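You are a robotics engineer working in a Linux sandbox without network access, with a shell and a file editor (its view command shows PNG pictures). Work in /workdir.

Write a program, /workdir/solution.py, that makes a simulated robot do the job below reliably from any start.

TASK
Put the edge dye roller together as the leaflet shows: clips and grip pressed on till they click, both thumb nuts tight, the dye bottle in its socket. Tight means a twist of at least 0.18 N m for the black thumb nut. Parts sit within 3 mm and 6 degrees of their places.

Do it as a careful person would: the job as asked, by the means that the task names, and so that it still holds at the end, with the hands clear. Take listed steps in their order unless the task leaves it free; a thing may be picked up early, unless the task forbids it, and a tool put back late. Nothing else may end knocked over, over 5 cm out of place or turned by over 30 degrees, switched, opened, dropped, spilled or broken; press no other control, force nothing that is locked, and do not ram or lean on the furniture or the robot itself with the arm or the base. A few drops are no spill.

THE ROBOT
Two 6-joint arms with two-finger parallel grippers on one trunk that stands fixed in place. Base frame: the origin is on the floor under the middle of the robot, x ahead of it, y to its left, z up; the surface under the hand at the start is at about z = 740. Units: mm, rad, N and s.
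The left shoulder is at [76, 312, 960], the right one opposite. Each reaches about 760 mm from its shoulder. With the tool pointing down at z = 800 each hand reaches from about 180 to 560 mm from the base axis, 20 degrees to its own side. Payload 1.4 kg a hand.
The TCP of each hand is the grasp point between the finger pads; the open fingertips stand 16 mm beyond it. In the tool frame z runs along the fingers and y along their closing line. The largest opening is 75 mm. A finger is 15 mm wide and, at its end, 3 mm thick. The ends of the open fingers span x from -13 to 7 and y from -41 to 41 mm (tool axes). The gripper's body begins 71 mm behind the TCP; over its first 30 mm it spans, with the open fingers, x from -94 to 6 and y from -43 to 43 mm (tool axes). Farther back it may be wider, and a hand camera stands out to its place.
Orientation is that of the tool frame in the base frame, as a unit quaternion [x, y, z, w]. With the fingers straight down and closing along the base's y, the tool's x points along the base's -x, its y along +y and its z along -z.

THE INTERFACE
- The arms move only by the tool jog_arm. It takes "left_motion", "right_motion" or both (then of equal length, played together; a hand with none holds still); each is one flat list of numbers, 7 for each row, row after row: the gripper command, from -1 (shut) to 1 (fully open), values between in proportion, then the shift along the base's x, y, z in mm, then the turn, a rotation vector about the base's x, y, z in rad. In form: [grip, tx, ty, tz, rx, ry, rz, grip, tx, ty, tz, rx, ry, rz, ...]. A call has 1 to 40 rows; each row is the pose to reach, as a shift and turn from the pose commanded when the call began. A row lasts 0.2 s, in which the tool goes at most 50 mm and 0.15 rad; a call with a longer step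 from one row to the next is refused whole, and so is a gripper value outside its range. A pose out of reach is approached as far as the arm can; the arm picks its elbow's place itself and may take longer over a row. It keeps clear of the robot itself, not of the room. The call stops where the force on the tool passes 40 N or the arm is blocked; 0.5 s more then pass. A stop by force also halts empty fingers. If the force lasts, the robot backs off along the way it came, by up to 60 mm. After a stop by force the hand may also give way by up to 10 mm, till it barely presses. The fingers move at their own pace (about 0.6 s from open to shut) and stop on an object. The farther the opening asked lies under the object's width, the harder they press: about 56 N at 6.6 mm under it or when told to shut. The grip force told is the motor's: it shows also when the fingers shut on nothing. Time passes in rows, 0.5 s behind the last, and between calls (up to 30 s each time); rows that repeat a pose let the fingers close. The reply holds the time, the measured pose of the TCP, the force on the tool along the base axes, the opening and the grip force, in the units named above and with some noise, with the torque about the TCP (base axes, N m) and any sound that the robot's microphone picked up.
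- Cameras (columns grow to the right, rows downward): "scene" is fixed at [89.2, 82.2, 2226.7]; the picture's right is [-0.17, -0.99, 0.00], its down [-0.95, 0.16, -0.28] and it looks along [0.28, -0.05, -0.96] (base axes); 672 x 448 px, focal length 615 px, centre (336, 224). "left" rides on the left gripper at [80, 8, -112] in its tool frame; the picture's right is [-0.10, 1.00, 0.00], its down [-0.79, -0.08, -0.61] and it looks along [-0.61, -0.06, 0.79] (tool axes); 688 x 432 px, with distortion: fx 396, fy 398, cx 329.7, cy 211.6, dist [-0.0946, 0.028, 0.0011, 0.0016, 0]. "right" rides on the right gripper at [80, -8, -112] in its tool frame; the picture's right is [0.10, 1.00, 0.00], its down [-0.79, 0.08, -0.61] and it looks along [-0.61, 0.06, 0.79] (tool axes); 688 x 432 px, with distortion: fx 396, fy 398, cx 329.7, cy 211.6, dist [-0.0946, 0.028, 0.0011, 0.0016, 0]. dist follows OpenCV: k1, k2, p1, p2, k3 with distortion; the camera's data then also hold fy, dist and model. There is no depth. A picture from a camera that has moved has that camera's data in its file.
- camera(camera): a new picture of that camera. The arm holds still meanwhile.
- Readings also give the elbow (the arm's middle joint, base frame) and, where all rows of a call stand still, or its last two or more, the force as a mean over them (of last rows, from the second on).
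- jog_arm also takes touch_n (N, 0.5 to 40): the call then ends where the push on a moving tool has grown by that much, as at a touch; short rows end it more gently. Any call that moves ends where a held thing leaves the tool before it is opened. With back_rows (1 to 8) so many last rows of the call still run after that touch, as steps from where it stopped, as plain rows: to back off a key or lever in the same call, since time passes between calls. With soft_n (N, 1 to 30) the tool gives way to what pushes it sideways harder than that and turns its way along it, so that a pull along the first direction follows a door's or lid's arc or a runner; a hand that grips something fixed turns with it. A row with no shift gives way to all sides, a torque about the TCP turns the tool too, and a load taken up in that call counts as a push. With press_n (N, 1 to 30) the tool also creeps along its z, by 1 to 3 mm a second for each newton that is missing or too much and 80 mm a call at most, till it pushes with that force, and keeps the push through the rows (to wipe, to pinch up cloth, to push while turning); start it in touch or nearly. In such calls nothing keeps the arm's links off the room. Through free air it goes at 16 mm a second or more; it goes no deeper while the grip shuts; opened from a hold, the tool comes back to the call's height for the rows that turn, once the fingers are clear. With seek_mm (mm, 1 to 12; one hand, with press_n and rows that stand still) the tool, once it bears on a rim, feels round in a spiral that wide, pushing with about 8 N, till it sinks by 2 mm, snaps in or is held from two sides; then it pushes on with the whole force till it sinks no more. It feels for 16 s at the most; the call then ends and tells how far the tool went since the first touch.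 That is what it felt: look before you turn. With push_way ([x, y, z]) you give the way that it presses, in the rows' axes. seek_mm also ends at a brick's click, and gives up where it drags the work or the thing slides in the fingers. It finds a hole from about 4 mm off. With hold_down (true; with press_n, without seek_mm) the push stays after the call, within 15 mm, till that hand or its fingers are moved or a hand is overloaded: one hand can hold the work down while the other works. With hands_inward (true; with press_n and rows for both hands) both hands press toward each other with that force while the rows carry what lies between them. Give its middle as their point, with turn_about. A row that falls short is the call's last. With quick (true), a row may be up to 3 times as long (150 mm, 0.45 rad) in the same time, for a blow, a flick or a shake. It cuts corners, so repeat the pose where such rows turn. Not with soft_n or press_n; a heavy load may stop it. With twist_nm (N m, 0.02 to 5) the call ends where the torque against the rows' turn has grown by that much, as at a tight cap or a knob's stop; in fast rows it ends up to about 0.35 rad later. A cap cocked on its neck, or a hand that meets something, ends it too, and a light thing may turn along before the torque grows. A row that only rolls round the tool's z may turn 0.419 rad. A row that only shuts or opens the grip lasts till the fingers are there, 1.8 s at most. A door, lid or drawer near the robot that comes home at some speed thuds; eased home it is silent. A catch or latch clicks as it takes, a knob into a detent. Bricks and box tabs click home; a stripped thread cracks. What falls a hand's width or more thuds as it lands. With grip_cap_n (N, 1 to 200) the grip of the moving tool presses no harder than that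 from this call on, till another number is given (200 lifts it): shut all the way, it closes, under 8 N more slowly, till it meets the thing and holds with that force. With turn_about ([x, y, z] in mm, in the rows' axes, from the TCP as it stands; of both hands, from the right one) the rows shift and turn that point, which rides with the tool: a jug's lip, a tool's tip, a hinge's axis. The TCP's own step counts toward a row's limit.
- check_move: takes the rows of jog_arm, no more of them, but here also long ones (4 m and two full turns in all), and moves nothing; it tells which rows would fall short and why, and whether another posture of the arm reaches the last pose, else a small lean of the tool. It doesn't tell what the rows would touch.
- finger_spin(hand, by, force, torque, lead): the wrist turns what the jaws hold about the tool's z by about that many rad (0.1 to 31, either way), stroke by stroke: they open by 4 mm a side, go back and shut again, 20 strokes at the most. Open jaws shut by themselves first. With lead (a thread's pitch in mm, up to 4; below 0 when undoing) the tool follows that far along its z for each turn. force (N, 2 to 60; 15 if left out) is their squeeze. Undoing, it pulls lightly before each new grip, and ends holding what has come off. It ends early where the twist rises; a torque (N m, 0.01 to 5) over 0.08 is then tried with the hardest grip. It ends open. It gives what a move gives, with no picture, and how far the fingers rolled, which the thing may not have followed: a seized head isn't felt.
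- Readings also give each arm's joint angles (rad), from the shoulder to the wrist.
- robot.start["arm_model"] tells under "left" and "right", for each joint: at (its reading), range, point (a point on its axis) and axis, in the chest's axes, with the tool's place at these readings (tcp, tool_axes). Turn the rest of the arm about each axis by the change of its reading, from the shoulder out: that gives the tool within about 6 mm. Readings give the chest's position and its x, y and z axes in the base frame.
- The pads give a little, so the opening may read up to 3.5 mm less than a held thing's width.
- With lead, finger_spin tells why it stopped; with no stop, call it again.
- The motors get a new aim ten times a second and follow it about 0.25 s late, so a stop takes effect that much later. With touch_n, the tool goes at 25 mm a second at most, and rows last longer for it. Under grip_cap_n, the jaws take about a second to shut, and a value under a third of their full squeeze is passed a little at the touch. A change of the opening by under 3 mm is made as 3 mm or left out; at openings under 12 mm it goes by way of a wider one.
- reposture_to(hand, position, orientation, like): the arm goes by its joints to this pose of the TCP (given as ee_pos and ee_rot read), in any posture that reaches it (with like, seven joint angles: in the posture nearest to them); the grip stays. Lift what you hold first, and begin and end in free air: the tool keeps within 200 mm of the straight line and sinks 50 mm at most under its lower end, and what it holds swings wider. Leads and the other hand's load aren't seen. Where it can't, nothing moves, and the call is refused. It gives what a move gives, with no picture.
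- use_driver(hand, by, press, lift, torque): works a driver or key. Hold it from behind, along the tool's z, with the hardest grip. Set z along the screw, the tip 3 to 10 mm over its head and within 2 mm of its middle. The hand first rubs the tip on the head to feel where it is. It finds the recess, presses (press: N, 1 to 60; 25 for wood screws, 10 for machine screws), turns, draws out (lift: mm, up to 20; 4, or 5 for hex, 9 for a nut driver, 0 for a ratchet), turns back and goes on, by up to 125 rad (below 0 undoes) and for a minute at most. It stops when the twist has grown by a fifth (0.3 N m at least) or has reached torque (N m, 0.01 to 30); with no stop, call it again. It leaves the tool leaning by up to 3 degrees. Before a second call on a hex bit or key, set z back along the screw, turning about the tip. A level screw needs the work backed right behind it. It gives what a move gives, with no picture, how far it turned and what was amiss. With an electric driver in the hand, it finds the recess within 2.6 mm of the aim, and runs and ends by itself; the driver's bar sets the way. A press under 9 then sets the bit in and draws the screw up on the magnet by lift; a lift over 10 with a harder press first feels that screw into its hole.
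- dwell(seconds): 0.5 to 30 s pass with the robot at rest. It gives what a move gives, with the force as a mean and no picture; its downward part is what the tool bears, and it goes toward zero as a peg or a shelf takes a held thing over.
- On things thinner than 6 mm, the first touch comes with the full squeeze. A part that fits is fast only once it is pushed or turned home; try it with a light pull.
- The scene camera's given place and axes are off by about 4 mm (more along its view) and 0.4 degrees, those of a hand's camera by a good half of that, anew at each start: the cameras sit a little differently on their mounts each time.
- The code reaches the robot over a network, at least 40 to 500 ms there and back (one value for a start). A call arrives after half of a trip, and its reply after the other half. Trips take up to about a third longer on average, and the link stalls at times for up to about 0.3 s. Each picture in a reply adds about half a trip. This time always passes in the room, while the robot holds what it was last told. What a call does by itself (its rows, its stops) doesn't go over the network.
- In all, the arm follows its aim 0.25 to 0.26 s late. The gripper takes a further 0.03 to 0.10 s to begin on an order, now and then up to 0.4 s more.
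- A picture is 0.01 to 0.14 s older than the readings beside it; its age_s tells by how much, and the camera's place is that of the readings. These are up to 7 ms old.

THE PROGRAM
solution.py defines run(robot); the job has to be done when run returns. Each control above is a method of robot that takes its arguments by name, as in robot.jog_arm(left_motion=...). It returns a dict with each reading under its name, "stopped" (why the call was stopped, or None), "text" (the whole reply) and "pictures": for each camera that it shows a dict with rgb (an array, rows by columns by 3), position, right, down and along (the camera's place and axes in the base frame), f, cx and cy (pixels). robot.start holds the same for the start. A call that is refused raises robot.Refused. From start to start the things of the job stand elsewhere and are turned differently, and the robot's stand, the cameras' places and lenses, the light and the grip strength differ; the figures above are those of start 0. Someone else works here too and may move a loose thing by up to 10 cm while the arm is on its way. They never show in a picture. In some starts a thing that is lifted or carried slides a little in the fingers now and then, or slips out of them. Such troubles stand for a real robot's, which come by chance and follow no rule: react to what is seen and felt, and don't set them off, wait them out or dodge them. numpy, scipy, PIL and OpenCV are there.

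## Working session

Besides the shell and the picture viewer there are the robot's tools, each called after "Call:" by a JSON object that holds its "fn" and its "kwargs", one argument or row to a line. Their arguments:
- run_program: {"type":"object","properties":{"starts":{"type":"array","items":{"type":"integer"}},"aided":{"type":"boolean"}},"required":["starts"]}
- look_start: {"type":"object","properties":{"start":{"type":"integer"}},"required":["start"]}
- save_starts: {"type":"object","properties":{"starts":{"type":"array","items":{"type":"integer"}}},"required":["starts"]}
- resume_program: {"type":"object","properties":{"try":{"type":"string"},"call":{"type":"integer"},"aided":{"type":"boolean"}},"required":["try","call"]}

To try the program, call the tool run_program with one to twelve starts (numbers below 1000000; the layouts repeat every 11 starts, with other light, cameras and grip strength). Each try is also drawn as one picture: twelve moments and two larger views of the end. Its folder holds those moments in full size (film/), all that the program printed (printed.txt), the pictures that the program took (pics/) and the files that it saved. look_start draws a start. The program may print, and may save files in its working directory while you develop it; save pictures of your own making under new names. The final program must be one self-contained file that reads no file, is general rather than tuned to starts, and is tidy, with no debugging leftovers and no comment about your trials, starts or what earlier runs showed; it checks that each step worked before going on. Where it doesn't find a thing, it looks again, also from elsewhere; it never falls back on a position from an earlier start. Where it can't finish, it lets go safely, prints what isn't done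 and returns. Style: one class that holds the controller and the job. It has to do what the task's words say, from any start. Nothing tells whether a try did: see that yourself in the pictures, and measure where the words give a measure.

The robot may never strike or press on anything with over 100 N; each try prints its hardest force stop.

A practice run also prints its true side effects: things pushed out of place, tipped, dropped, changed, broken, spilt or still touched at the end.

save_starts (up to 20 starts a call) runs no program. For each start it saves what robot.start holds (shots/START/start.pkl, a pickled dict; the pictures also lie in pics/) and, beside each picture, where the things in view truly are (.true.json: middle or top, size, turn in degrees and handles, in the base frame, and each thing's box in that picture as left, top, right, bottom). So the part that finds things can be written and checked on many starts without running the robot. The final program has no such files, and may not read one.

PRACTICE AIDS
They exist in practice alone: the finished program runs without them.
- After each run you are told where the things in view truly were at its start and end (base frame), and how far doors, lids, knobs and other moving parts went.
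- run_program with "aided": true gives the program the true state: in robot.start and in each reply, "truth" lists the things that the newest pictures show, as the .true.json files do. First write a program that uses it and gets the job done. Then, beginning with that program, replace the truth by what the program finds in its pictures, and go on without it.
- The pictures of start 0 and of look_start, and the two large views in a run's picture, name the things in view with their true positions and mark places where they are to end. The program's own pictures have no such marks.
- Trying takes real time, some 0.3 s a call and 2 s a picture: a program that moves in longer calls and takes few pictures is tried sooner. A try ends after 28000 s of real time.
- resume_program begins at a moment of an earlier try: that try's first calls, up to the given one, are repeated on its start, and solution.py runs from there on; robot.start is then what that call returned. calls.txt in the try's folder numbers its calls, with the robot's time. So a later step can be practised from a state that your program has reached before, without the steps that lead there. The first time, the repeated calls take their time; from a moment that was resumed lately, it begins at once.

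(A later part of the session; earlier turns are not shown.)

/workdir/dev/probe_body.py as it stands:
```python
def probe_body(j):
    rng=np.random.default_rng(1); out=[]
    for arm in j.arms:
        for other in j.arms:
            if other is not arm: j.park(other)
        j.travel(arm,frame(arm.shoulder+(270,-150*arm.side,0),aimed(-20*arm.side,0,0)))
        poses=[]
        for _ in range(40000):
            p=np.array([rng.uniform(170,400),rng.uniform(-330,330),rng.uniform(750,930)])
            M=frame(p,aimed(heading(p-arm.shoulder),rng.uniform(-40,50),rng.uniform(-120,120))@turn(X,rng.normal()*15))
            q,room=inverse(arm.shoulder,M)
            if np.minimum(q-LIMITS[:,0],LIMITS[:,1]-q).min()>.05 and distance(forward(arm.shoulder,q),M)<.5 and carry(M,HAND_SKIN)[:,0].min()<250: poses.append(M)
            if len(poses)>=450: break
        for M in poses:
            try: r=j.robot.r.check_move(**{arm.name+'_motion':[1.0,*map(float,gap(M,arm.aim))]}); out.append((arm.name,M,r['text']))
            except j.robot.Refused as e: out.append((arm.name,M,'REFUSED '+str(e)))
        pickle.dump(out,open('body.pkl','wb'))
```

```bash
cd /workdir && ls && wc -l src/*.py dev/*.py && cat solution.py
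```

```text
dev
pics
runs
shots
solution.py
src
start0
tmp
   340 src/a_geom.py
   161 src/b_parts.py
   229 src/c_arm.py
   190 src/d_see.py
   825 src/e_job.py
    67 dev/ba.py
     8 dev/ed.py
    17 dev/env.py
    61 dev/fing.py
    86 dev/lib.py
    26 dev/mock.py
    10 dev/mv.py
    14 dev/ov.py
    17 dev/probe_body.py
    54 dev/shapes0.py
     9 dev/sheet.py
    78 dev/sim.py
    44 dev/vis.py
    79 dev/wrap.py
  2315 total
exec(open('/workdir/dev/wrap.py').read())
exec(open('/workdir/dev/probe_body.py').read())
def run(robot):
    j=Dev(robot); st=int(os.getcwd().split('start')[-1])
    def part(steps,need):
        for sort in FIXTURES+need:
            while len(j.known(sort))<max(1,len(sort.seats)): j.find(sort)
        for sort in steps:
            while j.loose(sort): j.install(sort)
    if st==11: j.go(lambda:probe_body(j),700)
    elif st in (4,3,5): j.go(lambda:part([PLATE,FENCE,NUT],(BOTTLE,NUT)),1000)
    elif st in (7,9): j.go(lambda:part([NUT,BOTTLE],(BOTTLE,NUT)),1000)
    else: j.go(lambda:part([CHEEK,ROLLER,CLIP,GRIP],(BOTTLE,CLIP)),1000)
```

```bash
cd /workdir && cat src/a_geom.py src/b_parts.py
```

```text
from functools import cache
from itertools import product
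from types import SimpleNamespace as Record

import cv2
import numpy as np
from scipy.ndimage import gaussian_filter1d
from scipy.spatial import ConvexHull
from scipy.spatial.transform import Rotation

X, Y, Z = np.eye(3)
inv = np.linalg.inv
norm = np.linalg.norm
rad = np.radians


# ---------------------------------------------------------------- geometry

def unit(v):
    return np.asarray(v, float) / (norm(v, axis=-1, keepdims=True) + 1e-12)


def rot(vector):
    return cv2.Rodrigues(np.array(vector, float))[0]


def turn(axis, degrees):
    return rot(np.asarray(axis) * rad(degrees))


def rotvec(R):
    return Rotation.from_matrix(R[:3, :3]).as_rotvec()


def frame(p=(0, 0, 0), R=None):
    M = np.eye(4)
    M[:3, 3] = p
    if R is not None:
        M[:3, :3] = R
    return M


def carry(M, points):
    return np.asarray(points, float) @ M[:3, :3].T + M[:3, 3]


def shifted(M, by):
    return frame(M[:3, 3] + by, M[:3, :3])


def nudged(M, twist):
    """M turned about its own origin by twist[3:] and shifted by twist[:3] (outer axes)."""
    return frame(M[:3, 3] + twist[:3], rot(twist[3:]) @ M[:3, :3])


def gap(A, B):
    """The twist that takes pose B to pose A."""
    return np.r_[A[:3, 3] - B[:3, 3], rotvec(A[:3, :3] @ B[:3, :3].T)]


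def lever(offset):
    """Carries a twist over to a point that lies offset from its own."""
    A = np.eye(6)
    A[:3, 3:] = np.cross(np.eye(3), offset).T
    return A


def in_axes(R):
    return np.kron(np.eye(2), R[:3, :3])


def doubt(shift, lift, tilt, yaw):
    """A covariance of a pose, from mm sideways and upward and degrees of tilt and yaw."""
    return np.diag(np.square([shift, shift, lift, rad(tilt), rad(tilt), rad(yaw)]))


def distance(A, B):
    """How far apart two poses are, a radian counting as 300 mm."""
    twist = gap(A, B)
    return max(norm(twist[:3]), 300 * norm(twist[3:]))


def heading(v):
    return np.degrees(np.arctan2(v[1], v[0]))


def angle(a, b):
    return np.degrees(np.arccos(np.clip(unit(a) @ unit(b), -1, 1)))


def swing(a, b):
    """The shortest turn that takes direction a to direction b."""
    return turn(unit(np.cross(a, b)), angle(a, b))


# ---------------------------------------------------------------- shapes
# A shape is a union of convex solids, with points sampled along its edges.

TONES = dict(table=(200, 200, 190), green=(52, 95, 70), wood=(170, 120, 66), red=(175, 48, 43),
             black=(45, 45, 47), blue=(40, 78, 155), brass=(175, 130, 25), cream=(200, 197, 182),
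             brown=(52, 32, 28), white=(200, 200, 205), steel=(np.nan,) * 3)


def hull(corners, tone, step=3.0, edges=True):
    corners = np.array(corners, float)
    planes = np.unique(ConvexHull(corners).equations.round(4) + 0.0, axis=0)
    on = np.abs(corners @ planes[:, :3].T + planes[:, 3]) < 0.03
    rows = []
    for i in range(len(planes) if edges else 0):
        for j in range(i):
            both = corners[on[:, i] & on[:, j]]
            if len(both) == 2:
                n = max(1, round(norm(both[1] - both[0]) / step))
                for s in (np.arange(n) + 0.5) / n:
                    rows.append([both[0] + s * (both[1] - both[0]), unit(both[1] - both[0]),
                                 planes[i, :3], planes[j, :3]])
    middle = corners.mean(axis=0)
    return Record(planes=planes, corners=corners, tone=tone, rows=np.reshape(rows, (-1, 4, 3)), hole=False,
                  middle=middle, radius=norm(corners - middle, axis=1).max())


def box(xs, ys, zs, tone, step=3.0, edges=True):
    return hull([(x, y, z) for x in xs for y in ys for z in zs], tone, step, edges)


def rod(centre, axis, span, radius, tone, step=3.0, hole=False):
    """A cylinder, or a cone where two radii are given; a hole shows its rims and hides nothing."""
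    u = unit(np.cross(axis, Y if abs(axis[2]) > 0.9 else Z))
    v = np.cross(axis, u)
    radii = np.broadcast_to(radius, 2)
    ends = [np.array(centre, float) + s * axis for s in span]

    def spoke(a):
        return np.cos(a) * u + np.sin(a) * v

    def side(a):
        return unit(spoke(a) + axis * (radii[0] - radii[1]) / (span[1] - span[0]))

    rows = []
    for end, r, sign in zip(ends, radii, (-1, 1)):
        for a in np.linspace(0, 2 * np.pi, max(12, round(2 * np.pi * r / step)), endpoint=False):
            rows.append([end + r * spoke(a), spoke(a + np.pi / 2), sign * axis, -side(a) if hole else side(a)])
    n = max(2, round((span[1] - span[0]) / step))
    for a in np.arange(0 if hole else 30) * np.pi / 15:
        p, q = (end + r * spoke(a) for end, r in zip(ends, radii))
        for s in (np.arange(n) + 0.5) / n:
            rows.append([p + s * (q - p), unit(q - p), side(a - np.pi / 30), side(a + np.pi / 30)])
    corners = [end + r * spoke(a) for end, r in zip(ends, radii) for a in np.arange(12) * np.pi / 6]
    solid = hull(corners, tone, edges=False)
    solid.rows, solid.hole = np.array(rows), hole
    return solid


def set_off(solid, by):
    planes = np.c_[solid.planes[:, :3], solid.planes[:, 3] - solid.planes[:, :3] @ by]
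    return Record(planes=planes, corners=solid.corners + by, tone=solid.tone, middle=solid.middle + by,
                  radius=solid.radius)


def depth_in(solid, points):
    return -(points @ solid.planes[:, :3].T + solid.planes[:, 3]).max(axis=-1)


def shape(*parts):
    """Joins solids and drops the edges that the union hides or smooths over."""
    solids = [s for s in parts if not s.hole]
    rows, tones = [], []
    for part in parts:
        p, _, n1, n2 = part.rows.transpose(1, 0, 2)
        keep = np.ones(len(p), bool)
        if not part.hole:
            others = [s for s in solids if s is not part]
            alike = [s for s in others if s.tone == part.tone]

            def inside(a, b, among):
                return sum((depth_in(s, p + 0.2 * (a * n1 + b * n2)) > 0 for s in among), np.zeros(len(p))) > 0

            keep = ~inside(1, 1, others) | (inside(1, -1, others) != inside(-1, 1, others))
            keep &= inside(1, 1, others) | ~(inside(1, -1, alike) | inside(-1, 1, alike))
        rows.append(part.rows[keep])
        tones += [TONES[part.tone]] * keep.sum()
    corners = np.concatenate([s.corners for s in solids])
    middle = (corners.min(axis=0) + corners.max(axis=0)) / 2
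    return Record(solids=solids, rows=np.concatenate(rows), tones=np.reshape(tones, (-1, 3)), corners=corners,
                  middle=middle, radius=norm(corners - middle, axis=1).max())


def first_hits(items, eye, points):
    """Where the rays from eye through points first meet the placed shapes: fraction of the way, and tone."""
    rays = points - eye
    reach = np.full(len(points), np.inf)
    tones = np.tile(np.array(TONES['table'], float), (len(points), 1))
    for form, pose in items:
        start, local = (eye - pose[:3, 3]) @ pose[:3, :3], rays @ pose[:3, :3]
        ways = unit(local)

        def passing(ball):
            to = ball.middle - start
            return np.flatnonzero(to @ to - (ways @ to) ** 2 < ball.radius ** 2)

        for solid in form.solids if len(passing(form)) else ():
            near = passing(solid)
            if not len(near):
                continue
            slope = local[near] @ solid.planes[:, :3].T + 1e-12
            t = -(solid.planes[:, :3] @ start + solid.planes[:, 3]) / slope
            enter = np.where(slope < 0, t, 0).max(axis=1)
            hit = (enter < np.where(slope > 0, t, np.inf).min(axis=1)) & (enter < reach[near])
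            reach[near[hit]] = enter[hit]
            tones[near[hit]] = TONES[solid.tone]
    return reach, tones


# ---------------------------------------------------------------- pictures

def project(picture, camera, points):
    """Pixels and depths of points, seen from the camera pose."""
    c = carry(inv(camera), points)
    depth = np.maximum(c[..., 2], 1.0)
    x, y = np.clip(c[..., 0] / depth, -1.5, 1.5), np.clip(c[..., 1] / depth, -1.5, 1.5)
    k1, k2, p1, p2, k3 = picture.get('dist', np.zeros(5))
    r2 = x * x + y * y
    gain = 1 + r2 * (k1 + r2 * (k2 + r2 * k3))
    u = x * gain + 2 * p1 * x * y + p2 * (r2 + 2 * x * x)
    v = y * gain + p1 * (r2 + 2 * y * y) + 2 * p2 * x * y
    pixels = np.stack([u * picture['f'] + picture['cx'], v * picture.get('fy', picture['f']) + picture['cy']], -1)
    return pixels, c[..., 2]


def sight(picture, camera, pixels):
    """Unit rays through pixels."""
    K = np.array([[picture['f'], 0, picture['cx']], [0, picture.get('fy', picture['f']), picture['cy']], [0, 0, 1]])
    flat = cv2.undistortPoints(np.reshape(pixels, (-1, 1, 2)).astype(float), K,
                               np.array(picture.get('dist', np.zeros(5)), float))[:, 0]
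    return unit(np.c_[flat, np.ones(len(flat))] @ camera[:3, :3].T)


def given_camera(picture):
    axes = np.array([picture['right'], picture['down'], picture['along']]).T
    return frame(picture['position'], Rotation.from_matrix(axes).as_matrix())


def in_frame(picture, pixels, depth, border=3):
    height, width = picture['rgb'].shape[:2]
    return (depth > 30) & (pixels > border).all(-1) & (pixels < (width - border, height - border)).all(-1)


def outline(picture, camera, form, pose, scene, border=3):
    """The edge points of a placed shape that the camera should see, and the colour step due at each."""
    eye = camera[:3, 3]
    p = carry(pose, form.rows[:, 0])
    along, n1, n2 = (form.rows[:, k] @ pose[:3, :3].T for k in (1, 2, 3))
    way = unit(eye - p)
    f1, f2 = (n1 * way).sum(1), (n2 * way).sum(1)
    rim = f1 * f2 < 0
    pixels, depth = project(picture, camera, p)
    crease = (f1 > 0.06) & (f2 > 0.06) & ((n1 * n2).sum(1) < 0.9)
    end_on = np.abs((along * way).sum(1)) > 0.97
    k = np.flatnonzero((rim | crease) & in_frame(picture, pixels, depth, border) & ~end_on)
    across = unit(np.cross(along[k], way[k]))
    across *= np.sign((across * (n1 + n2)[k]).sum(1, keepdims=True) + 1e-9)
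    beside = np.where(rim[k], depth[k] * 1.2 / picture['f'], 0)
    reach, tones = first_hits(scene, eye, p[k] + across * beside[:, None])
    clear = (1 - reach) * depth[k] < np.where(rim[k], 2.2, 0.7)
    due = np.where(rim[k, None], tones - form.tones[k], np.nan)
    k, across, due = k[clear], across[clear], due[clear]
    run = unit(project(picture, camera, p[k] + 0.5 * along[k])[0] - pixels[k])
    normal = run[:, ::-1] * (1, -1)
    step = ((project(picture, camera, p[k] + 0.1 * across)[0] - pixels[k]) * normal).sum(1, keepdims=True) * 10
    return Record(points=p[k], pixels=pixels[k], normal=normal * np.sign(step), due=due, rim=rim[k],
                  tones=form.tones[k], gain=across * np.abs(step))


def edge_marks(picture, line, span, count=5):
    """For each outline point the likeliest edges within span pixels across it: offsets and strengths."""
    offsets = np.arange(-span - 3, span + 3.01, 0.5)
    grid = line.pixels[:, None] + offsets[None, :, None] * line.normal[:, None]
    run = (line.normal[:, ::-1] * (1, -1))[:, None]
    strips = [cv2.remap(picture['levels'], (grid + s * run).astype(np.float32), None, cv2.INTER_LINEAR,
                        borderMode=cv2.BORDER_REPLICATE) for s in (-1.3, 0, 1.3)]
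    colours = sum(strips) / 3
    slope = gaussian_filter1d(colours, 1.3, axis=1, order=1) * 2
    askew = norm(gaussian_filter1d(strips[2] - strips[0], 1.3, axis=1), axis=2) / 2.6
    contrast = np.nan_to_num(norm(line.due, axis=1))[:, None]
    known = contrast > 45
    size = norm(slope, axis=2)
    alike = (slope * unit(np.nan_to_num(line.due))[:, None]).sum(2) / (size + 1e-6)
    fits = np.where(known, np.clip(0.25 + 1.5 * alike, 0.03, 1), 1)
    floor = 1.5 + 0.025 * colours.mean(axis=2) + 0.025 * contrast * known
    a, b, c = size[:, :-2], size[:, 1:-1], size[:, 2:]
    strength = np.where((b > a) & (b >= c) & (np.abs(offsets[1:-1]) <= span),
                        (fits * size ** 2 / (size ** 2 + floor ** 2 + 5 * askew ** 2))[:, 1:-1], 0)
    where = offsets[1:-1] + 0.25 * np.clip((a - c) / np.minimum(a - 2 * b + c, -1e-6), -1, 1)
    best = np.argsort(-strength, axis=1)[:, :count]
    return np.take_along_axis(where, best, 1), np.take_along_axis(strength, best, 1)


def support(where, strength, moved, blur):
    """How well marks lie on an outline that was moved across itself, and each mark's share in that."""
    near = strength * np.exp(-0.5 * ((where - moved[:, None]) / blur) ** 2)
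    total = near.sum(1) + 0.12
    return near.max(1), near / total[:, None]


def best_shift(J, where, strength, root, mean, span, rng):
    """The parameter change (prior: mean, and root of the covariance) that lays an outline on marks within span.

    Returns the change and the information that the picture gives about it."""
    A = J @ root
    rest = J @ mean
    worth = min(1.0, 6.0 / np.sqrt(len(J)))

    def settle(e):
        for blur in (1.8, 1.4, 1.1, 0.9, 0.8, 0.7):
            share = support(where, strength, A @ e + rest, blur)[1]
            w = share.sum(1) * worth / blur ** 2
            aim = (share * where).sum(1) / (share.sum(1) + 1e-9) - rest
            e = np.linalg.solve((A.T * w) @ A + np.eye(6), A.T @ (w * aim))
        fit = support(where, strength, A @ e + rest, 1.0)[0]
        return worth * np.log(fit + 0.2).sum() - 0.5 * e @ e, e, w

    def scattered(seeds, count, pixels):
        scatter = np.linalg.cholesky(inv(A.T @ A / len(A) * 6 / pixels ** 2 + np.eye(6)))
        steps = rng.normal(size=(count * len(seeds), 6)) * rng.uniform(0.4, 1.3, (count * len(seeds), 1))
        return np.r_[seeds, np.repeat(seeds, count, axis=0) + steps @ scatter.T]

    kept = here = np.linalg.solve(root, -mean)[None]
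    if span > 5:
        bins = np.arange(-span - 6, span + 6, 0.5)
        few = rng.permutation(len(J))[:240]
        for count, pixels, blur, keep in ((1800, span * 0.7, max(1.8, span / 6), 40),
                                          (30, span * 0.3, max(1.5, span / 9), 20), (30, span * 0.15, 1.2, 4)):
            tries = scattered(kept, count, pixels)
            table = np.log(0.2 + (strength[few, :, None] * np.exp(
                -0.5 * ((where[few, :, None] - bins) / blur) ** 2)).max(1))
            at = np.clip((tries @ A[few].T + rest[few] - bins[0]) * 2 + 0.5, 0, len(bins) - 1).astype(int)
            score = table[np.arange(len(few)), at].mean(1) * len(J) * worth - 0.5 * (tries ** 2).sum(1)
            kept = tries[np.argsort(-score)[:keep]]
        kept = np.r_[here, kept]
    _, e, w = max(map(settle, kept), key=lambda r: r[0])
    return root @ e + mean, (J.T * w) @ J

# ---------------------------------------------------------------- the kit
# Each part is described as it sits in the finished roller, in the base's axes.

TABLE = 740.0
ORIGIN = np.zeros(3)
SIDES = (-1, 1)
LEVEL = np.eye(3)


def pinch(point, axis, width, face, cost=0.0):
    """Two opposite faces for the pads: where to aim, the closing line, and the faces' extent (low, high)."""
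    return Record(point=np.array(point, float), axis=axis, width=width, face=np.array(face, float), cost=cost)


def kind(name, parts, seats=(), pinches=(), rests=(LEVEL,), falls=(), fold=1, axis=Z, weight=0.0, entry=0.0, way=-Z,
         host=None, wobble=ORIGIN):
    """rests: ways to set it down; falls: other ways it may lie; fold: order of its symmetry about axis;
    entry: its travel along way from the first touch to its seat."""
    form = shape(*parts)
    return Record(name=name, form=form, seats=[frame(p) for p in seats], pinches=pinches, rests=rests, falls=falls,
                  axis=axis, round=fold > 2,
                  spins=np.array([frame(R=turn(axis, 360 * k / fold)) for k in range(fold)]), weight=weight,
                  entry=entry, way=way, host=host,
                  play=doubt(0.6, 0.25, 0.4, 0.5) + np.diag(np.r_[ORIGIN, rad(wobble) ** 2]), middle=form.middle, radius=form.radius, riders=(), laden=form, grasps=None)


def base_solids():
    solids = [box((-79.6, 79.6), (-99.8, 99.8), (0, 11.3), 'green', 4),
              rod((30.2, 78.2, 0), Z, (11.3, 27.6), 20.4, 'green'),
              rod((30.2, 78.2, 0), Z, (11.3, 27.6), 16.5, 'green', hole=True)]
    for s in SIDES:
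        y, wall = 36.5 * s, (11.3, 25.3)
        solids += [box((62.7 * s, 77.7 * s), (-13.6, 39.7), (11.3, 67.4), 'green'),
                   rod((70 * s, 28, 0), Z, (67.4, 87.1), 2.6, 'steel', 2),
                   box((49.2 * s, 52.9 * s), (-19.7, 19.7), (11.3, 16.8), 'green'),
                   box((-12, 12), (99.8 * s, 122.2 * s), (0, 2.9), 'steel')]
        for t in SIDES:
            solids += [box((-49.7, 49.7), (y + 5.5 * t, y + 9.4 * t), wall, 'green'),
                       box((45.7 * t, 49.7 * t), (y - 5.5, y + 5.5), wall, 'green')]
    return solids


BASE = kind('base', base_solids())
PARTS_BOARD = kind('parts board', [
    box((-85, 85), (-145, 145), (0, 8.3), 'wood', 5),
    *[box((-65, 5), (y + 5.5 * s, y + 11.3 * s), (8.3, 20), 'wood', 5) for y in (25, -35) for s in SIDES],
    *[box((60 + 3 * s, 60 + 9 * s), (y - 4, y + 4), (8.3, 19), 'wood', 5) for y in (15, -45) for s in SIDES],
    *[box((x, x + 10), (-120, -100), (8.3, 17), 'wood', 5) for x in (-70, -50, 0, 20)]])
ROLLER_REST = kind('roller rest', [
    box((-90, 90), (-150, 150), (0, 8.3), 'wood', 5),
    *[box((40.4 * s, 50 * s), (-145, -20.4), (8.3, 20.2), 'wood', 5) for s in SIDES],
    *[box((-50 + 5 * s, -50 + 18 * s), (y - 4, y + 4), (8.3, 44), 'wood', 5) for y in (55, 135) for s in SIDES],
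    *[box((40 + 13 * s, 40 + 17 * s), (117, 146), (8.3, 14), 'wood', 5) for s in SIDES]])
TROUGH = kind('trough', [
    box((-46, 46), (-24, 24), (0, 2), 'cream'),
    *[box((-47.8, 47.8), (24 * s, 25.8 * s), (0, 27.6), 'cream') for s in SIDES],
    *[box((46 * s, 47.8 * s), (-24, 24), (0, 27.6), 'cream') for s in SIDES]],
    seats=[(0, 0, 12)], fold=2, weight=0.4, entry=14,
    pinches=[pinch((0, 0, 23), Y, 52, ((-48, 0, 0), (48, 0, 28))),
             *[pinch((47 * s, 0, 21), X, 2, ((47 * s, -24, 2), (47 * s, 24, 28)), 3) for s in SIDES],
             pinch((0, 25, 21), Y, 2, ((-46, 25, 2), (46, 25, 28)), 3)])
CHEEK = kind('cheek', [
    box(xs, (-5, 5), (0, top), 'steel', 2) for xs, top in
    (((-45, -12.9), 46), ((-12.9, -3.3), 32), ((-3.3, 22.7), 46), ((22.7, 29), 30), ((29, 45), 46))],
    seats=[(0, -36.5, 12), (0, 36.5, 12)], weight=1.1, entry=14, wobble=2 * X,
    pinches=[pinch((4, 0, 39), Y, 10, ((-3, 0, 0), (22, 0, 46)))])
ROLLER = kind('roller', [
    rod(ORIGIN, Y, (-9.8, 9.8), 27.9, 'brass'), rod(ORIGIN, Y, (-63.4, 46.2), 4, 'steel', 2),
    *[rod((0, 28 * s, 0), Y, (-2.3, 2.3), 6.4, 'steel', 2) for s in SIDES]],
    seats=[(-8, 0, 48)], fold=24, axis=Y, weight=4.0, entry=16.5, host='cheek',
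    pinches=[pinch((0, 0, 16), Y, 20, ((-14, 0, 5), (14, 0, 26)))])
WIPER = kind('wiper', [box((-2.5, 2.5), (-46, 46), (0, 15), 'black', 2),
                       box((-2.5, 2.5), (-13.5, 13.5), (15, 24), 'black', 2)],
             seats=[(25.9, 0, 42)], fold=2, weight=0.1, entry=16, host='cheek', wobble=2 * Y,
             pinches=[pinch((0, 0, 19), X, 5, ((0, -13, 0), (0, 13, 24))),
                      pinch((0, 0, 20), Y, 27, ((-2.5, 0, 15), (2.5, 0, 24)), 0.5)])
CLIP = kind('clip', [box((-13.8, 13.8), (-6.8, 6.8), (6, 14), 'red', 1.5),
                     box((-3.7, 3.7), (-3.9, 3.9), (0, 6), 'red', 1.5)],
            seats=[(-8, -36.5, 52), (-8, 36.5, 52)], fold=2, weight=0.05, entry=6, host='cheek', wobble=np.array([2, 1, 2]),
            rests=(LEVEL, turn(X, 180), turn(X, 90)), falls=(turn(Y, 90), turn(Y, 28)),
            pinches=[pinch((0, 0, 10), Y, 14, ((-14, 0, 6), (14, 0, 14))),
                     pinch((0, 0, 10), X, 28, ((0, -7, 6), (0, 7, 14)), 0.3)])
GRIP = kind('grip', [rod(ORIGIN, Y, (-9.8, 9.8), 16, 'black', 2),
                     rod(ORIGIN, Y, (-4, 9.8), 4.2, 'black', 1.5, hole=True)],
            seats=[(-8, -60, 48)], fold=24, axis=Y, weight=0.2, entry=14, way=Y, host='roller',
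            rests=(LEVEL, turn(X, 90), turn(X, -90)),
            pinches=[pinch(ORIGIN, X, 32, ((0, -10, -2), (0, 10, 2)))])
PLATE = kind('plate', [
    *[box(xs, ys, (0, 4.8), 'steel') for xs, ys in (((-80, 80), (-29, -23.6)), ((-80, 80), (1.5, 29)),
                                                    ((-80, -31.4), (-23.6, 1.5)), ((15, 80), (-23.6, 1.5)))],
    *[rod((70 * s, 17, 0), Z, (0, 4.8), 3.8, 'steel', 1.5, hole=True) for s in SIDES]],
    seats=[(0, 11, 68)], weight=3.0, entry=19.5, pinches=[pinch((0, 0, 2.5), Y, 58, ((-80, 0, 0), (80, 0, 5)))])
FENCE = kind('fence', [
    box((-80, 80), (-13.5, 13.5), (0, 3.8), 'blue'), box((-35.6, 35.6), (-13.5, -8.6), (3.8, 20), 'blue'),
    *[rod((70 * s, 1.5, 0), Z, (0, 3.8), 3.8, 'blue', 1.5, hole=True) for s in SIDES]],
    seats=[(0, 26.5, 73)], weight=0.4, entry=14.5, pinches=[pinch((0, -11, 13), Y, 5, ((-35, -11, 4), (35, -11, 20)))])
NUT = kind('nut', [rod(ORIGIN, Z, (12.6, 24.6), 13.7, 'black', 2), rod(ORIGIN, Z, (0, 12.6), 9.15, 'steel', 2),
                   rod(ORIGIN, Z, (0, 24.6), 3.1, 'black', 1.5, hole=True)],
           seats=[(-70, 28, 77), (70, 28, 77)], fold=24, weight=0.3, entry=10.5,
           rests=(LEVEL, turn(X, 180), turn(X, 90)), falls=(turn(X, 70),),
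           pinches=[pinch((0, 0, 19), Y, 27, ((-3, 0, 12.6), (3, 0, 25)))])
BOTTLE = kind('bottle', [
    rod(ORIGIN, Z, span, radius, tone) for span, radius, tone in
    (((0, 19.8), 16, 'brown'), ((19.8, 54.5), 16, 'white'), ((54.5, 59), 16, 'brown'), ((59, 69.2), (16, 8.8), 'brown'),
     ((69.2, 80.6), 8.8, 'white'), ((80.6, 97), (4.1, 1.8), 'white'))],
    seats=[(30.2, 78.2, 12)], fold=24, weight=0.6, entry=15.6, rests=(LEVEL, turn(X, 90)),
    pinches=[pinch((0, 0, z), Y, 32, ((-2, 0, 2), (2, 0, 59))) for z in (50, 36)])

STEPS = (TROUGH, CHEEK, ROLLER, WIPER, CLIP, GRIP, PLATE, FENCE, NUT, BOTTLE)
FIXTURES = (BASE, PARTS_BOARD, ROLLER_REST)
LOOSE = (BOTTLE, TROUGH, NUT, CLIP)


def stow(board, *riders):
    """Tells which parts lie ready on a board, and where."""
    forms = [(board.form, ORIGIN)] + [(sort.form, np.array(place, float)) for sort, place in riders]
    board.riders = riders
    board.laden = Record(solids=[set_off(solid, place) for form, place in forms for solid in form.solids],
                         rows=np.concatenate([form.rows + np.outer((1, 0, 0, 0), place) for form, place in forms]),
                         tones=np.concatenate([form.tones for form, _ in forms]),
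                         middle=board.middle, radius=board.radius)


stow(PARTS_BOARD, (CHEEK, (-30, 25, 9)), (CHEEK, (-30, -35, 9)), (WIPER, (60, -15, 9)))
stow(ROLLER_REST, (ROLLER, (-50, 95, 41)), (GRIP, (40, 131, 25)), (PLATE, (0, -51, 21)), (FENCE, (0, -125, 21)))


def lowest(form, pose):
    return carry(pose, form.corners)[:, 2].min()


def resting(sort, R, place):
    """The pose of a part turned by R, with its middle over place and its lowest point at place's height."""
    pose = frame(place - R @ sort.middle, R)
    return shifted(pose, Z * (place[2] - lowest(sort.form, pose)))


def nearest_spin(sort, pose, other):
    """Of the poses that look the same as this one, the one that is turned most like the other."""
    same = pose @ sort.spins
    return same[np.argmax((same[:, :3, :3] * other[:3, :3]).sum(axis=(1, 2)))]


def misplacement(sort, pose, due):
    """The twist from where a part should be to where it is, leaving out turns that don't show."""
    if sort.round:
        pose = frame(pose[:3, 3], swing(due[:3, :3] @ sort.axis, pose[:3, :3] @ sort.axis) @ due[:3, :3])
    return gap(nearest_spin(sort, pose, due), due)


def stances(sort, step, fallen=True):
    """The distinct orientations in which a part can lie on a level surface, step degrees apart."""
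    if not sort.seats:
        return [turn(Z, yaw) for yaw in np.arange(-48, 49, step)]
    found = []
    for R in sort.rests + sort.falls * fallen:
        period = 360 / len(sort.spins) if abs((R @ sort.axis)[2]) > 0.99 else 360
        found += [turn(Z, yaw) @ R for yaw in np.arange(0, period - 1e-6, step)]
    return found
```

```bash
cd /workdir && cat src/c_arm.py
```

```text
# ---------------------------------------------------------------- the arm and its hand

DOWN = np.diag([-1.0, 1.0, -1.0])
UPPER_ARM, FOREARM, WRIST_LINK, ELBOW_BEND, SHOULDER_OUT = 264.0, 252.24, 74.0, 0.2402, 20.0
WRIST_TO_TCP = np.array([44.0, 0.0, 166.3])
LIMITS = np.array([(-1.6, 1.6), (-0.6, 1.9), (0.42, 2.8), (-1.5, 1.5), (-1.5, 1.5), (-2.03, 2.03)])
STIFFNESS = np.array([80.0, 80.0, 80.0, 10.0, 10.0, 10.0])
DRAG = np.array([3.5, -8.0, 8.0, 6.0, -5.0, 5.0]) * 1e-3
FLAW_DOUBT = np.square(np.r_[[rad(1.9)] * 6, [rad(2.4)] * 4, [2.2] * 3, [rad(0.7)] * 3, [1.9 / 300] * 9,
                             [1.0] * 3, [rad(0.2)] * 3])
FLAWS = len(FLAW_DOUBT)
TRUNK_FRONT = 200.0
WIDEST = 75.0
FINGERTIP = 16.0
LEAN_STEP = 7.5


def forward(shoulder, q):
    a, b, t = q[1], q[1] + q[2] - ELBOW_BEND, q[1] + q[2] + q[3]
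    out = SHOULDER_OUT + UPPER_ARM * np.sin(a) + FOREARM * np.sin(b) + WRIST_LINK * np.sin(t)
    up = UPPER_ARM * np.cos(a) + FOREARM * np.cos(b) + WRIST_LINK * np.cos(t)
    R = rot(Z * q[0]) @ rot(Y * (t - np.pi)) @ rot(X * q[4]) @ rot(Z * q[5]) @ DOWN
    return frame(shoulder + (out * np.cos(q[0]), out * np.sin(q[0]), up) + R @ WRIST_TO_TCP, R)


def inverse(shoulder, poses):
    """Joint angles for tool poses, and the room left to the nearest limit (negative: out of reach)."""
    R = poses[..., :3, :3]
    wrist = poses[..., :3, 3] - R @ WRIST_TO_TCP - shoulder
    az = np.arctan2(wrist[..., 1], wrist[..., 0])
    c, s = np.cos(az), np.sin(az)
    across = c[..., None] * R[..., 1, :] - s[..., None] * R[..., 0, :]
    t = np.pi + np.arctan2(-c * R[..., 0, 2] - s * R[..., 1, 2], -R[..., 2, 2])
    out = np.hypot(wrist[..., 0], wrist[..., 1]) - SHOULDER_OUT - WRIST_LINK * np.sin(t)
    up = wrist[..., 2] - WRIST_LINK * np.cos(t)
    stretch = (out ** 2 + up ** 2 - UPPER_ARM ** 2 - FOREARM ** 2) / (2 * UPPER_ARM * FOREARM)
    bend = np.arccos(np.clip(stretch, -1, np.cos(LIMITS[2, 0] - ELBOW_BEND)))
    a = np.arctan2(out, up) - np.arctan2(FOREARM * np.sin(bend), UPPER_ARM + FOREARM * np.cos(bend))
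    q = np.stack([az, a, bend + ELBOW_BEND, t - a - bend - ELBOW_BEND, np.arcsin(np.clip(across[..., 2], -1, 1)),
                  np.arctan2(-across[..., 0], across[..., 1])], -1)
    room = np.minimum(q - LIMITS[:, 0], LIMITS[:, 1] - q)
    room[..., 2] = np.minimum(LIMITS[2, 1] - q[..., 2], (np.cos(LIMITS[2, 0] - ELBOW_BEND) - stretch) * 2)
    camera = poses[..., 0, 3] + R[..., 0, :] @ (80.0, 0.0, -112.0)
    nearest = np.minimum(camera, wrist[..., 0] + shoulder[0] + 20)
    height = np.minimum(poses[..., 2, 3] + R[..., 2, :] @ (80.0, 0.0, -112.0), wrist[..., 2] + shoulder[2])
    return q, np.minimum(room.min(-1), np.maximum(nearest - TRUNK_FRONT, height - 1020) / 150)


def jacobian(shoulder, q):
    here = forward(shoulder, q)
    outward, across = np.array([np.cos(q[0]), np.sin(q[0]), 0]), np.array([-np.sin(q[0]), np.cos(q[0]), 0])
    a, b, t = q[1], q[1] + q[2] - ELBOW_BEND, q[1] + q[2] + q[3]
    links = [SHOULDER_OUT * outward] + [size * (np.sin(lean) * outward + np.cos(lean) * Z)
                                        for size, lean in ((UPPER_ARM, a), (FOREARM, b), (WRIST_LINK, t))]
    pivots = shoulder + np.cumsum([np.zeros(3), *links, np.zeros(3)], axis=0)
    axes = np.array([Z, across, across, across, np.sin(t) * Z - np.cos(t) * outward, -here[:3, 2]])
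    return np.r_[np.cross(axes, here[:3, 3] - pivots).T, axes.T]


def joint_flaws(shoulder, pose):
    J = jacobian(shoulder, inverse(shoulder, pose)[0])
    return np.c_[J, J[:, 1:5] * J[2, 1:5] / 1000]


@cache
def mid_flaws(*shoulder):
    middle = np.add(shoulder, (340, -50 * np.sign(shoulder[1]), -110))
    return middle, joint_flaws(np.array(shoulder), frame(middle, aimed(0, 10, 0))) * np.repeat((1, 0), 3)[:, None]


def flaw_basis(shoulder, pose):
    """How the true tool pose departs from the read one: by the joints' offsets and sag, by a shift and turn of the
    whole arm, by a warp of its space, and by what is left over here and now."""
    middle, there = mid_flaws(*shoulder)
    warp = np.kron(pose[:3, 3] - middle, np.eye(6, 3))
    return np.c_[joint_flaws(shoulder, pose) - there, np.eye(6), warp, np.eye(6)]


def within_reach(shoulder, pose):
    """The pose, moved level toward or away from the shoulder as far as it takes to reach it."""
    outward = unit((pose[:3, 3] - shoulder) * (1, 1, 0))
    tries = np.array([shifted(pose, outward * s * side) for s in range(0, 120, 4) for side in SIDES])
    return tries[np.argmax(np.minimum(inverse(shoulder, tries)[1], 0.02))]


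def eased(length, pace):
    """Fractions of a move, one a row, that speed up to pace mm a row and slow down again."""
    for count in range(1, 200):
        steps = np.minimum(np.minimum(np.arange(count) + 1, count - np.arange(count)) * pace / 3, pace)
        if steps.sum() >= length:
            break
    return np.cumsum(steps) / steps.sum()


def line_to(start, end, pace):
    return [nudged(start, gap(end, start) * s) for s in eased(distance(start, end), pace)]


def aimed(azimuth, pitch, roll):
    return turn(Z, azimuth) @ turn(Y, -pitch) @ turn(Z, roll) @ DOWN


def finger_shape(side):
    """The part of a finger that the hand's camera sees, with its pad in the plane y = 0."""
    knee = [(7.05, 0.06, -11), (7.05, 7.54, -11), (-29.5, 0.9, -11), (-29.5, 2.9, -11)]
    tip = [(x, y, 16.1) for x in (-5.4, 6.9) for y in (0.06, 2.84)]
    root = [(7.5, 0.06, -50), (7.5, 23.4, -50), (-40.2, 0.9, -30), (-40.2, 2.9, -30)]
    form = shape(hull(np.array(tip + knee) * (1, side, 1), 'black', 1.5),
                 hull(np.array(knee + root) * (1, side, 1), 'black', 3))
    x, z = form.rows[:, 0, 0], form.rows[:, 0, 2]
    seen = (z > -45) & ((z > -27) | (x > 0))
    form.rows, form.tones = form.rows[seen], form.tones[seen]
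    return form


FINGERS = {side: finger_shape(side) for side in SIDES}
KNUCKLES = {side: shape(hull(np.array([(x, y, z) for x, z in ((8, -46), (8, -75), (-100, -75), (-100, -40), (-60, -30),
                                                              (-40, -22)) for y in (-0.5, 25 if z < -39 else 6)])
                             * (1, side, 1), 'black', edges=False)) for side in SIDES}
PALM = shape(box((-100, 10), (-64, 64), (-100, -60), 'black', edges=False))


def hand_items(tool, opening):
    """The hand as placed shapes that can hide things from its camera."""
    return [(PALM, tool)] + [(forms[side], tool @ frame((0, side * opening / 2, 0)))
                             for side in SIDES for forms in (FINGERS, KNUCKLES)]


def along_line(corners, step):
    corners = np.array(corners, float)
    return np.concatenate([np.linspace(a, b, int(norm(b - a) / step) + 2) for a, b in zip(corners, corners[1:])])


def lattice(low, high, step):
    axes = [np.linspace(a, b, int((b - a) / step + 0.999) + 1) for a, b in zip(low, high)]
    return np.stack(np.meshgrid(*axes), -1).reshape(-1, 3)


FINGER_SKIN = np.concatenate([
    along_line([(7, 0, -20), (7, 0, 16), (-5.4, 0, 16), (-30, 0, -10)], 3.5),
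    along_line([(7, 7.5, -11), (7, 2.9, 16), (-5.4, 2.9, 16), (-30, 5, -10)], 3.5),
    along_line([(7, 7.5, -11), (8, 24, -52), (9, 24, -70)], 6), along_line([(7, 0, -20), (9, 0, -60)], 8),
    along_line([(-30, 2, -10), (-48, 3, -23), (-68, 4, -33), (-102, 5, -41), (-102, 24, -56), (8, 24, -52)], 7),
    along_line([(-30, 7, -11), (-50, 20, -42)], 7), along_line([(-12, 6, -4), (-20, 21, -45)], 7)])
HAND_SKIN = np.concatenate([
    lattice((-100, -48, -62), (12, 48, -62), 20), lattice((12, -48, -95), (12, 48, -75), 20),
    lattice((-100, -48, -95), (-100, 48, -95), 20), along_line([(-10, 0, -114), (70, 0, -114)], 9),
    lattice((66, -24, -138), (106, 24, -100), 14), lattice((-90, -45, -215), (0, 45, -125), 45)])


def skin(opening):
    """Points on the hand's outside, in the tool frame."""
    return np.concatenate([(FINGER_SKIN + Y * opening / 2) * (1, side, 1) for side in SIDES] + [HAND_SKIN])


def on_pad(points):
    """Whether points, given in the tool frame, lie within a pad's outline."""
    x, z = points[..., 0], points[..., 2]
    return (x < 6.5) & (z < 15.5) & (z > -14) & (x > z - 20.5)


def grasp(sort, p, pose):
    """A tool pose in a part's frame, with the middle of the pads' hold and a cost for how weak that is."""
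    face = lattice(*p.face, 1.5)
    held = face[on_pad(carry(inv(pose), face))]
    extent = np.sqrt(held.var(axis=0).sum()) if len(held) > 3 else 0.0
    points = carry(pose, np.r_[skin(p.width + 3), skin(p.width + 10)])
    points = points[norm(points - sort.middle, axis=1) < sort.radius + 2]
    free = extent > 1.7 and not any((depth_in(solid, points) > -1.2).any() for solid in sort.form.solids)
    return Record(pose=pose, pinch=p, spot=held.mean(axis=0) if len(held) else p.point,
                  cost=p.cost + (3.5 / extent) ** 2 if free else np.inf)


def grasps_of(sort):
    """All grasps of a part; those that follow each other differ by one step of lean about the closing line."""
    if sort.grasps is None:
        sort.grasps = []
        for p, depth, flip, lean in product(sort.pinches, (1, 3, 5.5, 8.5, 12.5), SIDES, np.arange(0, 360, LEAN_STEP)):
            z = turn(p.axis, lean) @ -Z
            R = np.array([np.cross(p.axis * flip, z), p.axis * flip, z]).T
            sort.grasps.append(grasp(sort, p, frame(p.point - R @ (0.5, 0, FINGERTIP - depth), R)))
    return sort.grasps


# ---------------------------------------------------------------- free space
# What stands on the table is kept as a map of heights, one cell a square millimetre.

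MAP_CORNER, MAP_SIZE = np.array([130, -840]), (800, 1680)
MARGINS = (1, 2, 4, 8)


def height_maps(items):
    """The heights of placed shapes, grown by each of MARGINS."""
    tops = np.full(MAP_SIZE, TABLE, np.float32)
    for form, pose in items:
        for solid in form.solids:
            corners = carry(pose, solid.corners)[:, :2] - MAP_CORNER
            (x0, y0), (x1, y1) = (np.clip(np.round(c), 0, MAP_SIZE).astype(int)
                                  for c in (corners.min(axis=0), corners.max(axis=0) + 1))
            normals = solid.planes[:, :3] @ pose[:3, :3].T
            offsets = solid.planes[:, 3] - normals @ pose[:3, 3]
            x, y = np.arange(x0, x1)[:, None] + MAP_CORNER[0], np.arange(y0, y1) + MAP_CORNER[1]
            top, bottom = np.full((2, x1 - x0, y1 - y0), np.inf) * np.reshape((1, -1), (2, 1, 1))
            for n, d in zip(normals, offsets):
                z = -(n[0] * x + n[1] * y + d) / (n[2] if abs(n[2]) > 1e-4 else 1e-4)
                top, bottom = (top, np.maximum(bottom, z)) if n[2] < -1e-4 else (np.minimum(top, z), bottom)
            tops[x0:x1, y0:y1] = np.maximum(tops[x0:x1, y0:y1], np.where(top > bottom, top, 0))
    return [cv2.dilate(tops, cv2.getStructuringElement(cv2.MORPH_ELLIPSE, (2 * m + 1,) * 2)) + m for m in MARGINS]


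def height_at(heights, points):
    cells = np.clip(np.round(points[..., :2] - MAP_CORNER), 0, np.subtract(MAP_SIZE, 1)).astype(np.int32)
    return heights[cells[..., 0], cells[..., 1]]


def clearance(maps, poses, points):
    """For each pose the widest of MARGINS that the points, riding with it, keep from everything; else 0."""
    room = np.zeros(len(poses))
    for first in range(0, len(poses), 500):
        left = np.arange(first, min(first + 500, len(poses)))
        block = poses[left].astype(np.float32)
        placed = points.astype(np.float32) @ block[:, :3, :3].transpose(0, 2, 1) + block[:, None, :3, 3]
        for margin, heights in zip(MARGINS, maps):
            free = (placed[..., 2] >= height_at(heights, placed)).all(axis=1)
            left, placed = left[free], placed[free]
            room[left] = margin
    return room
```

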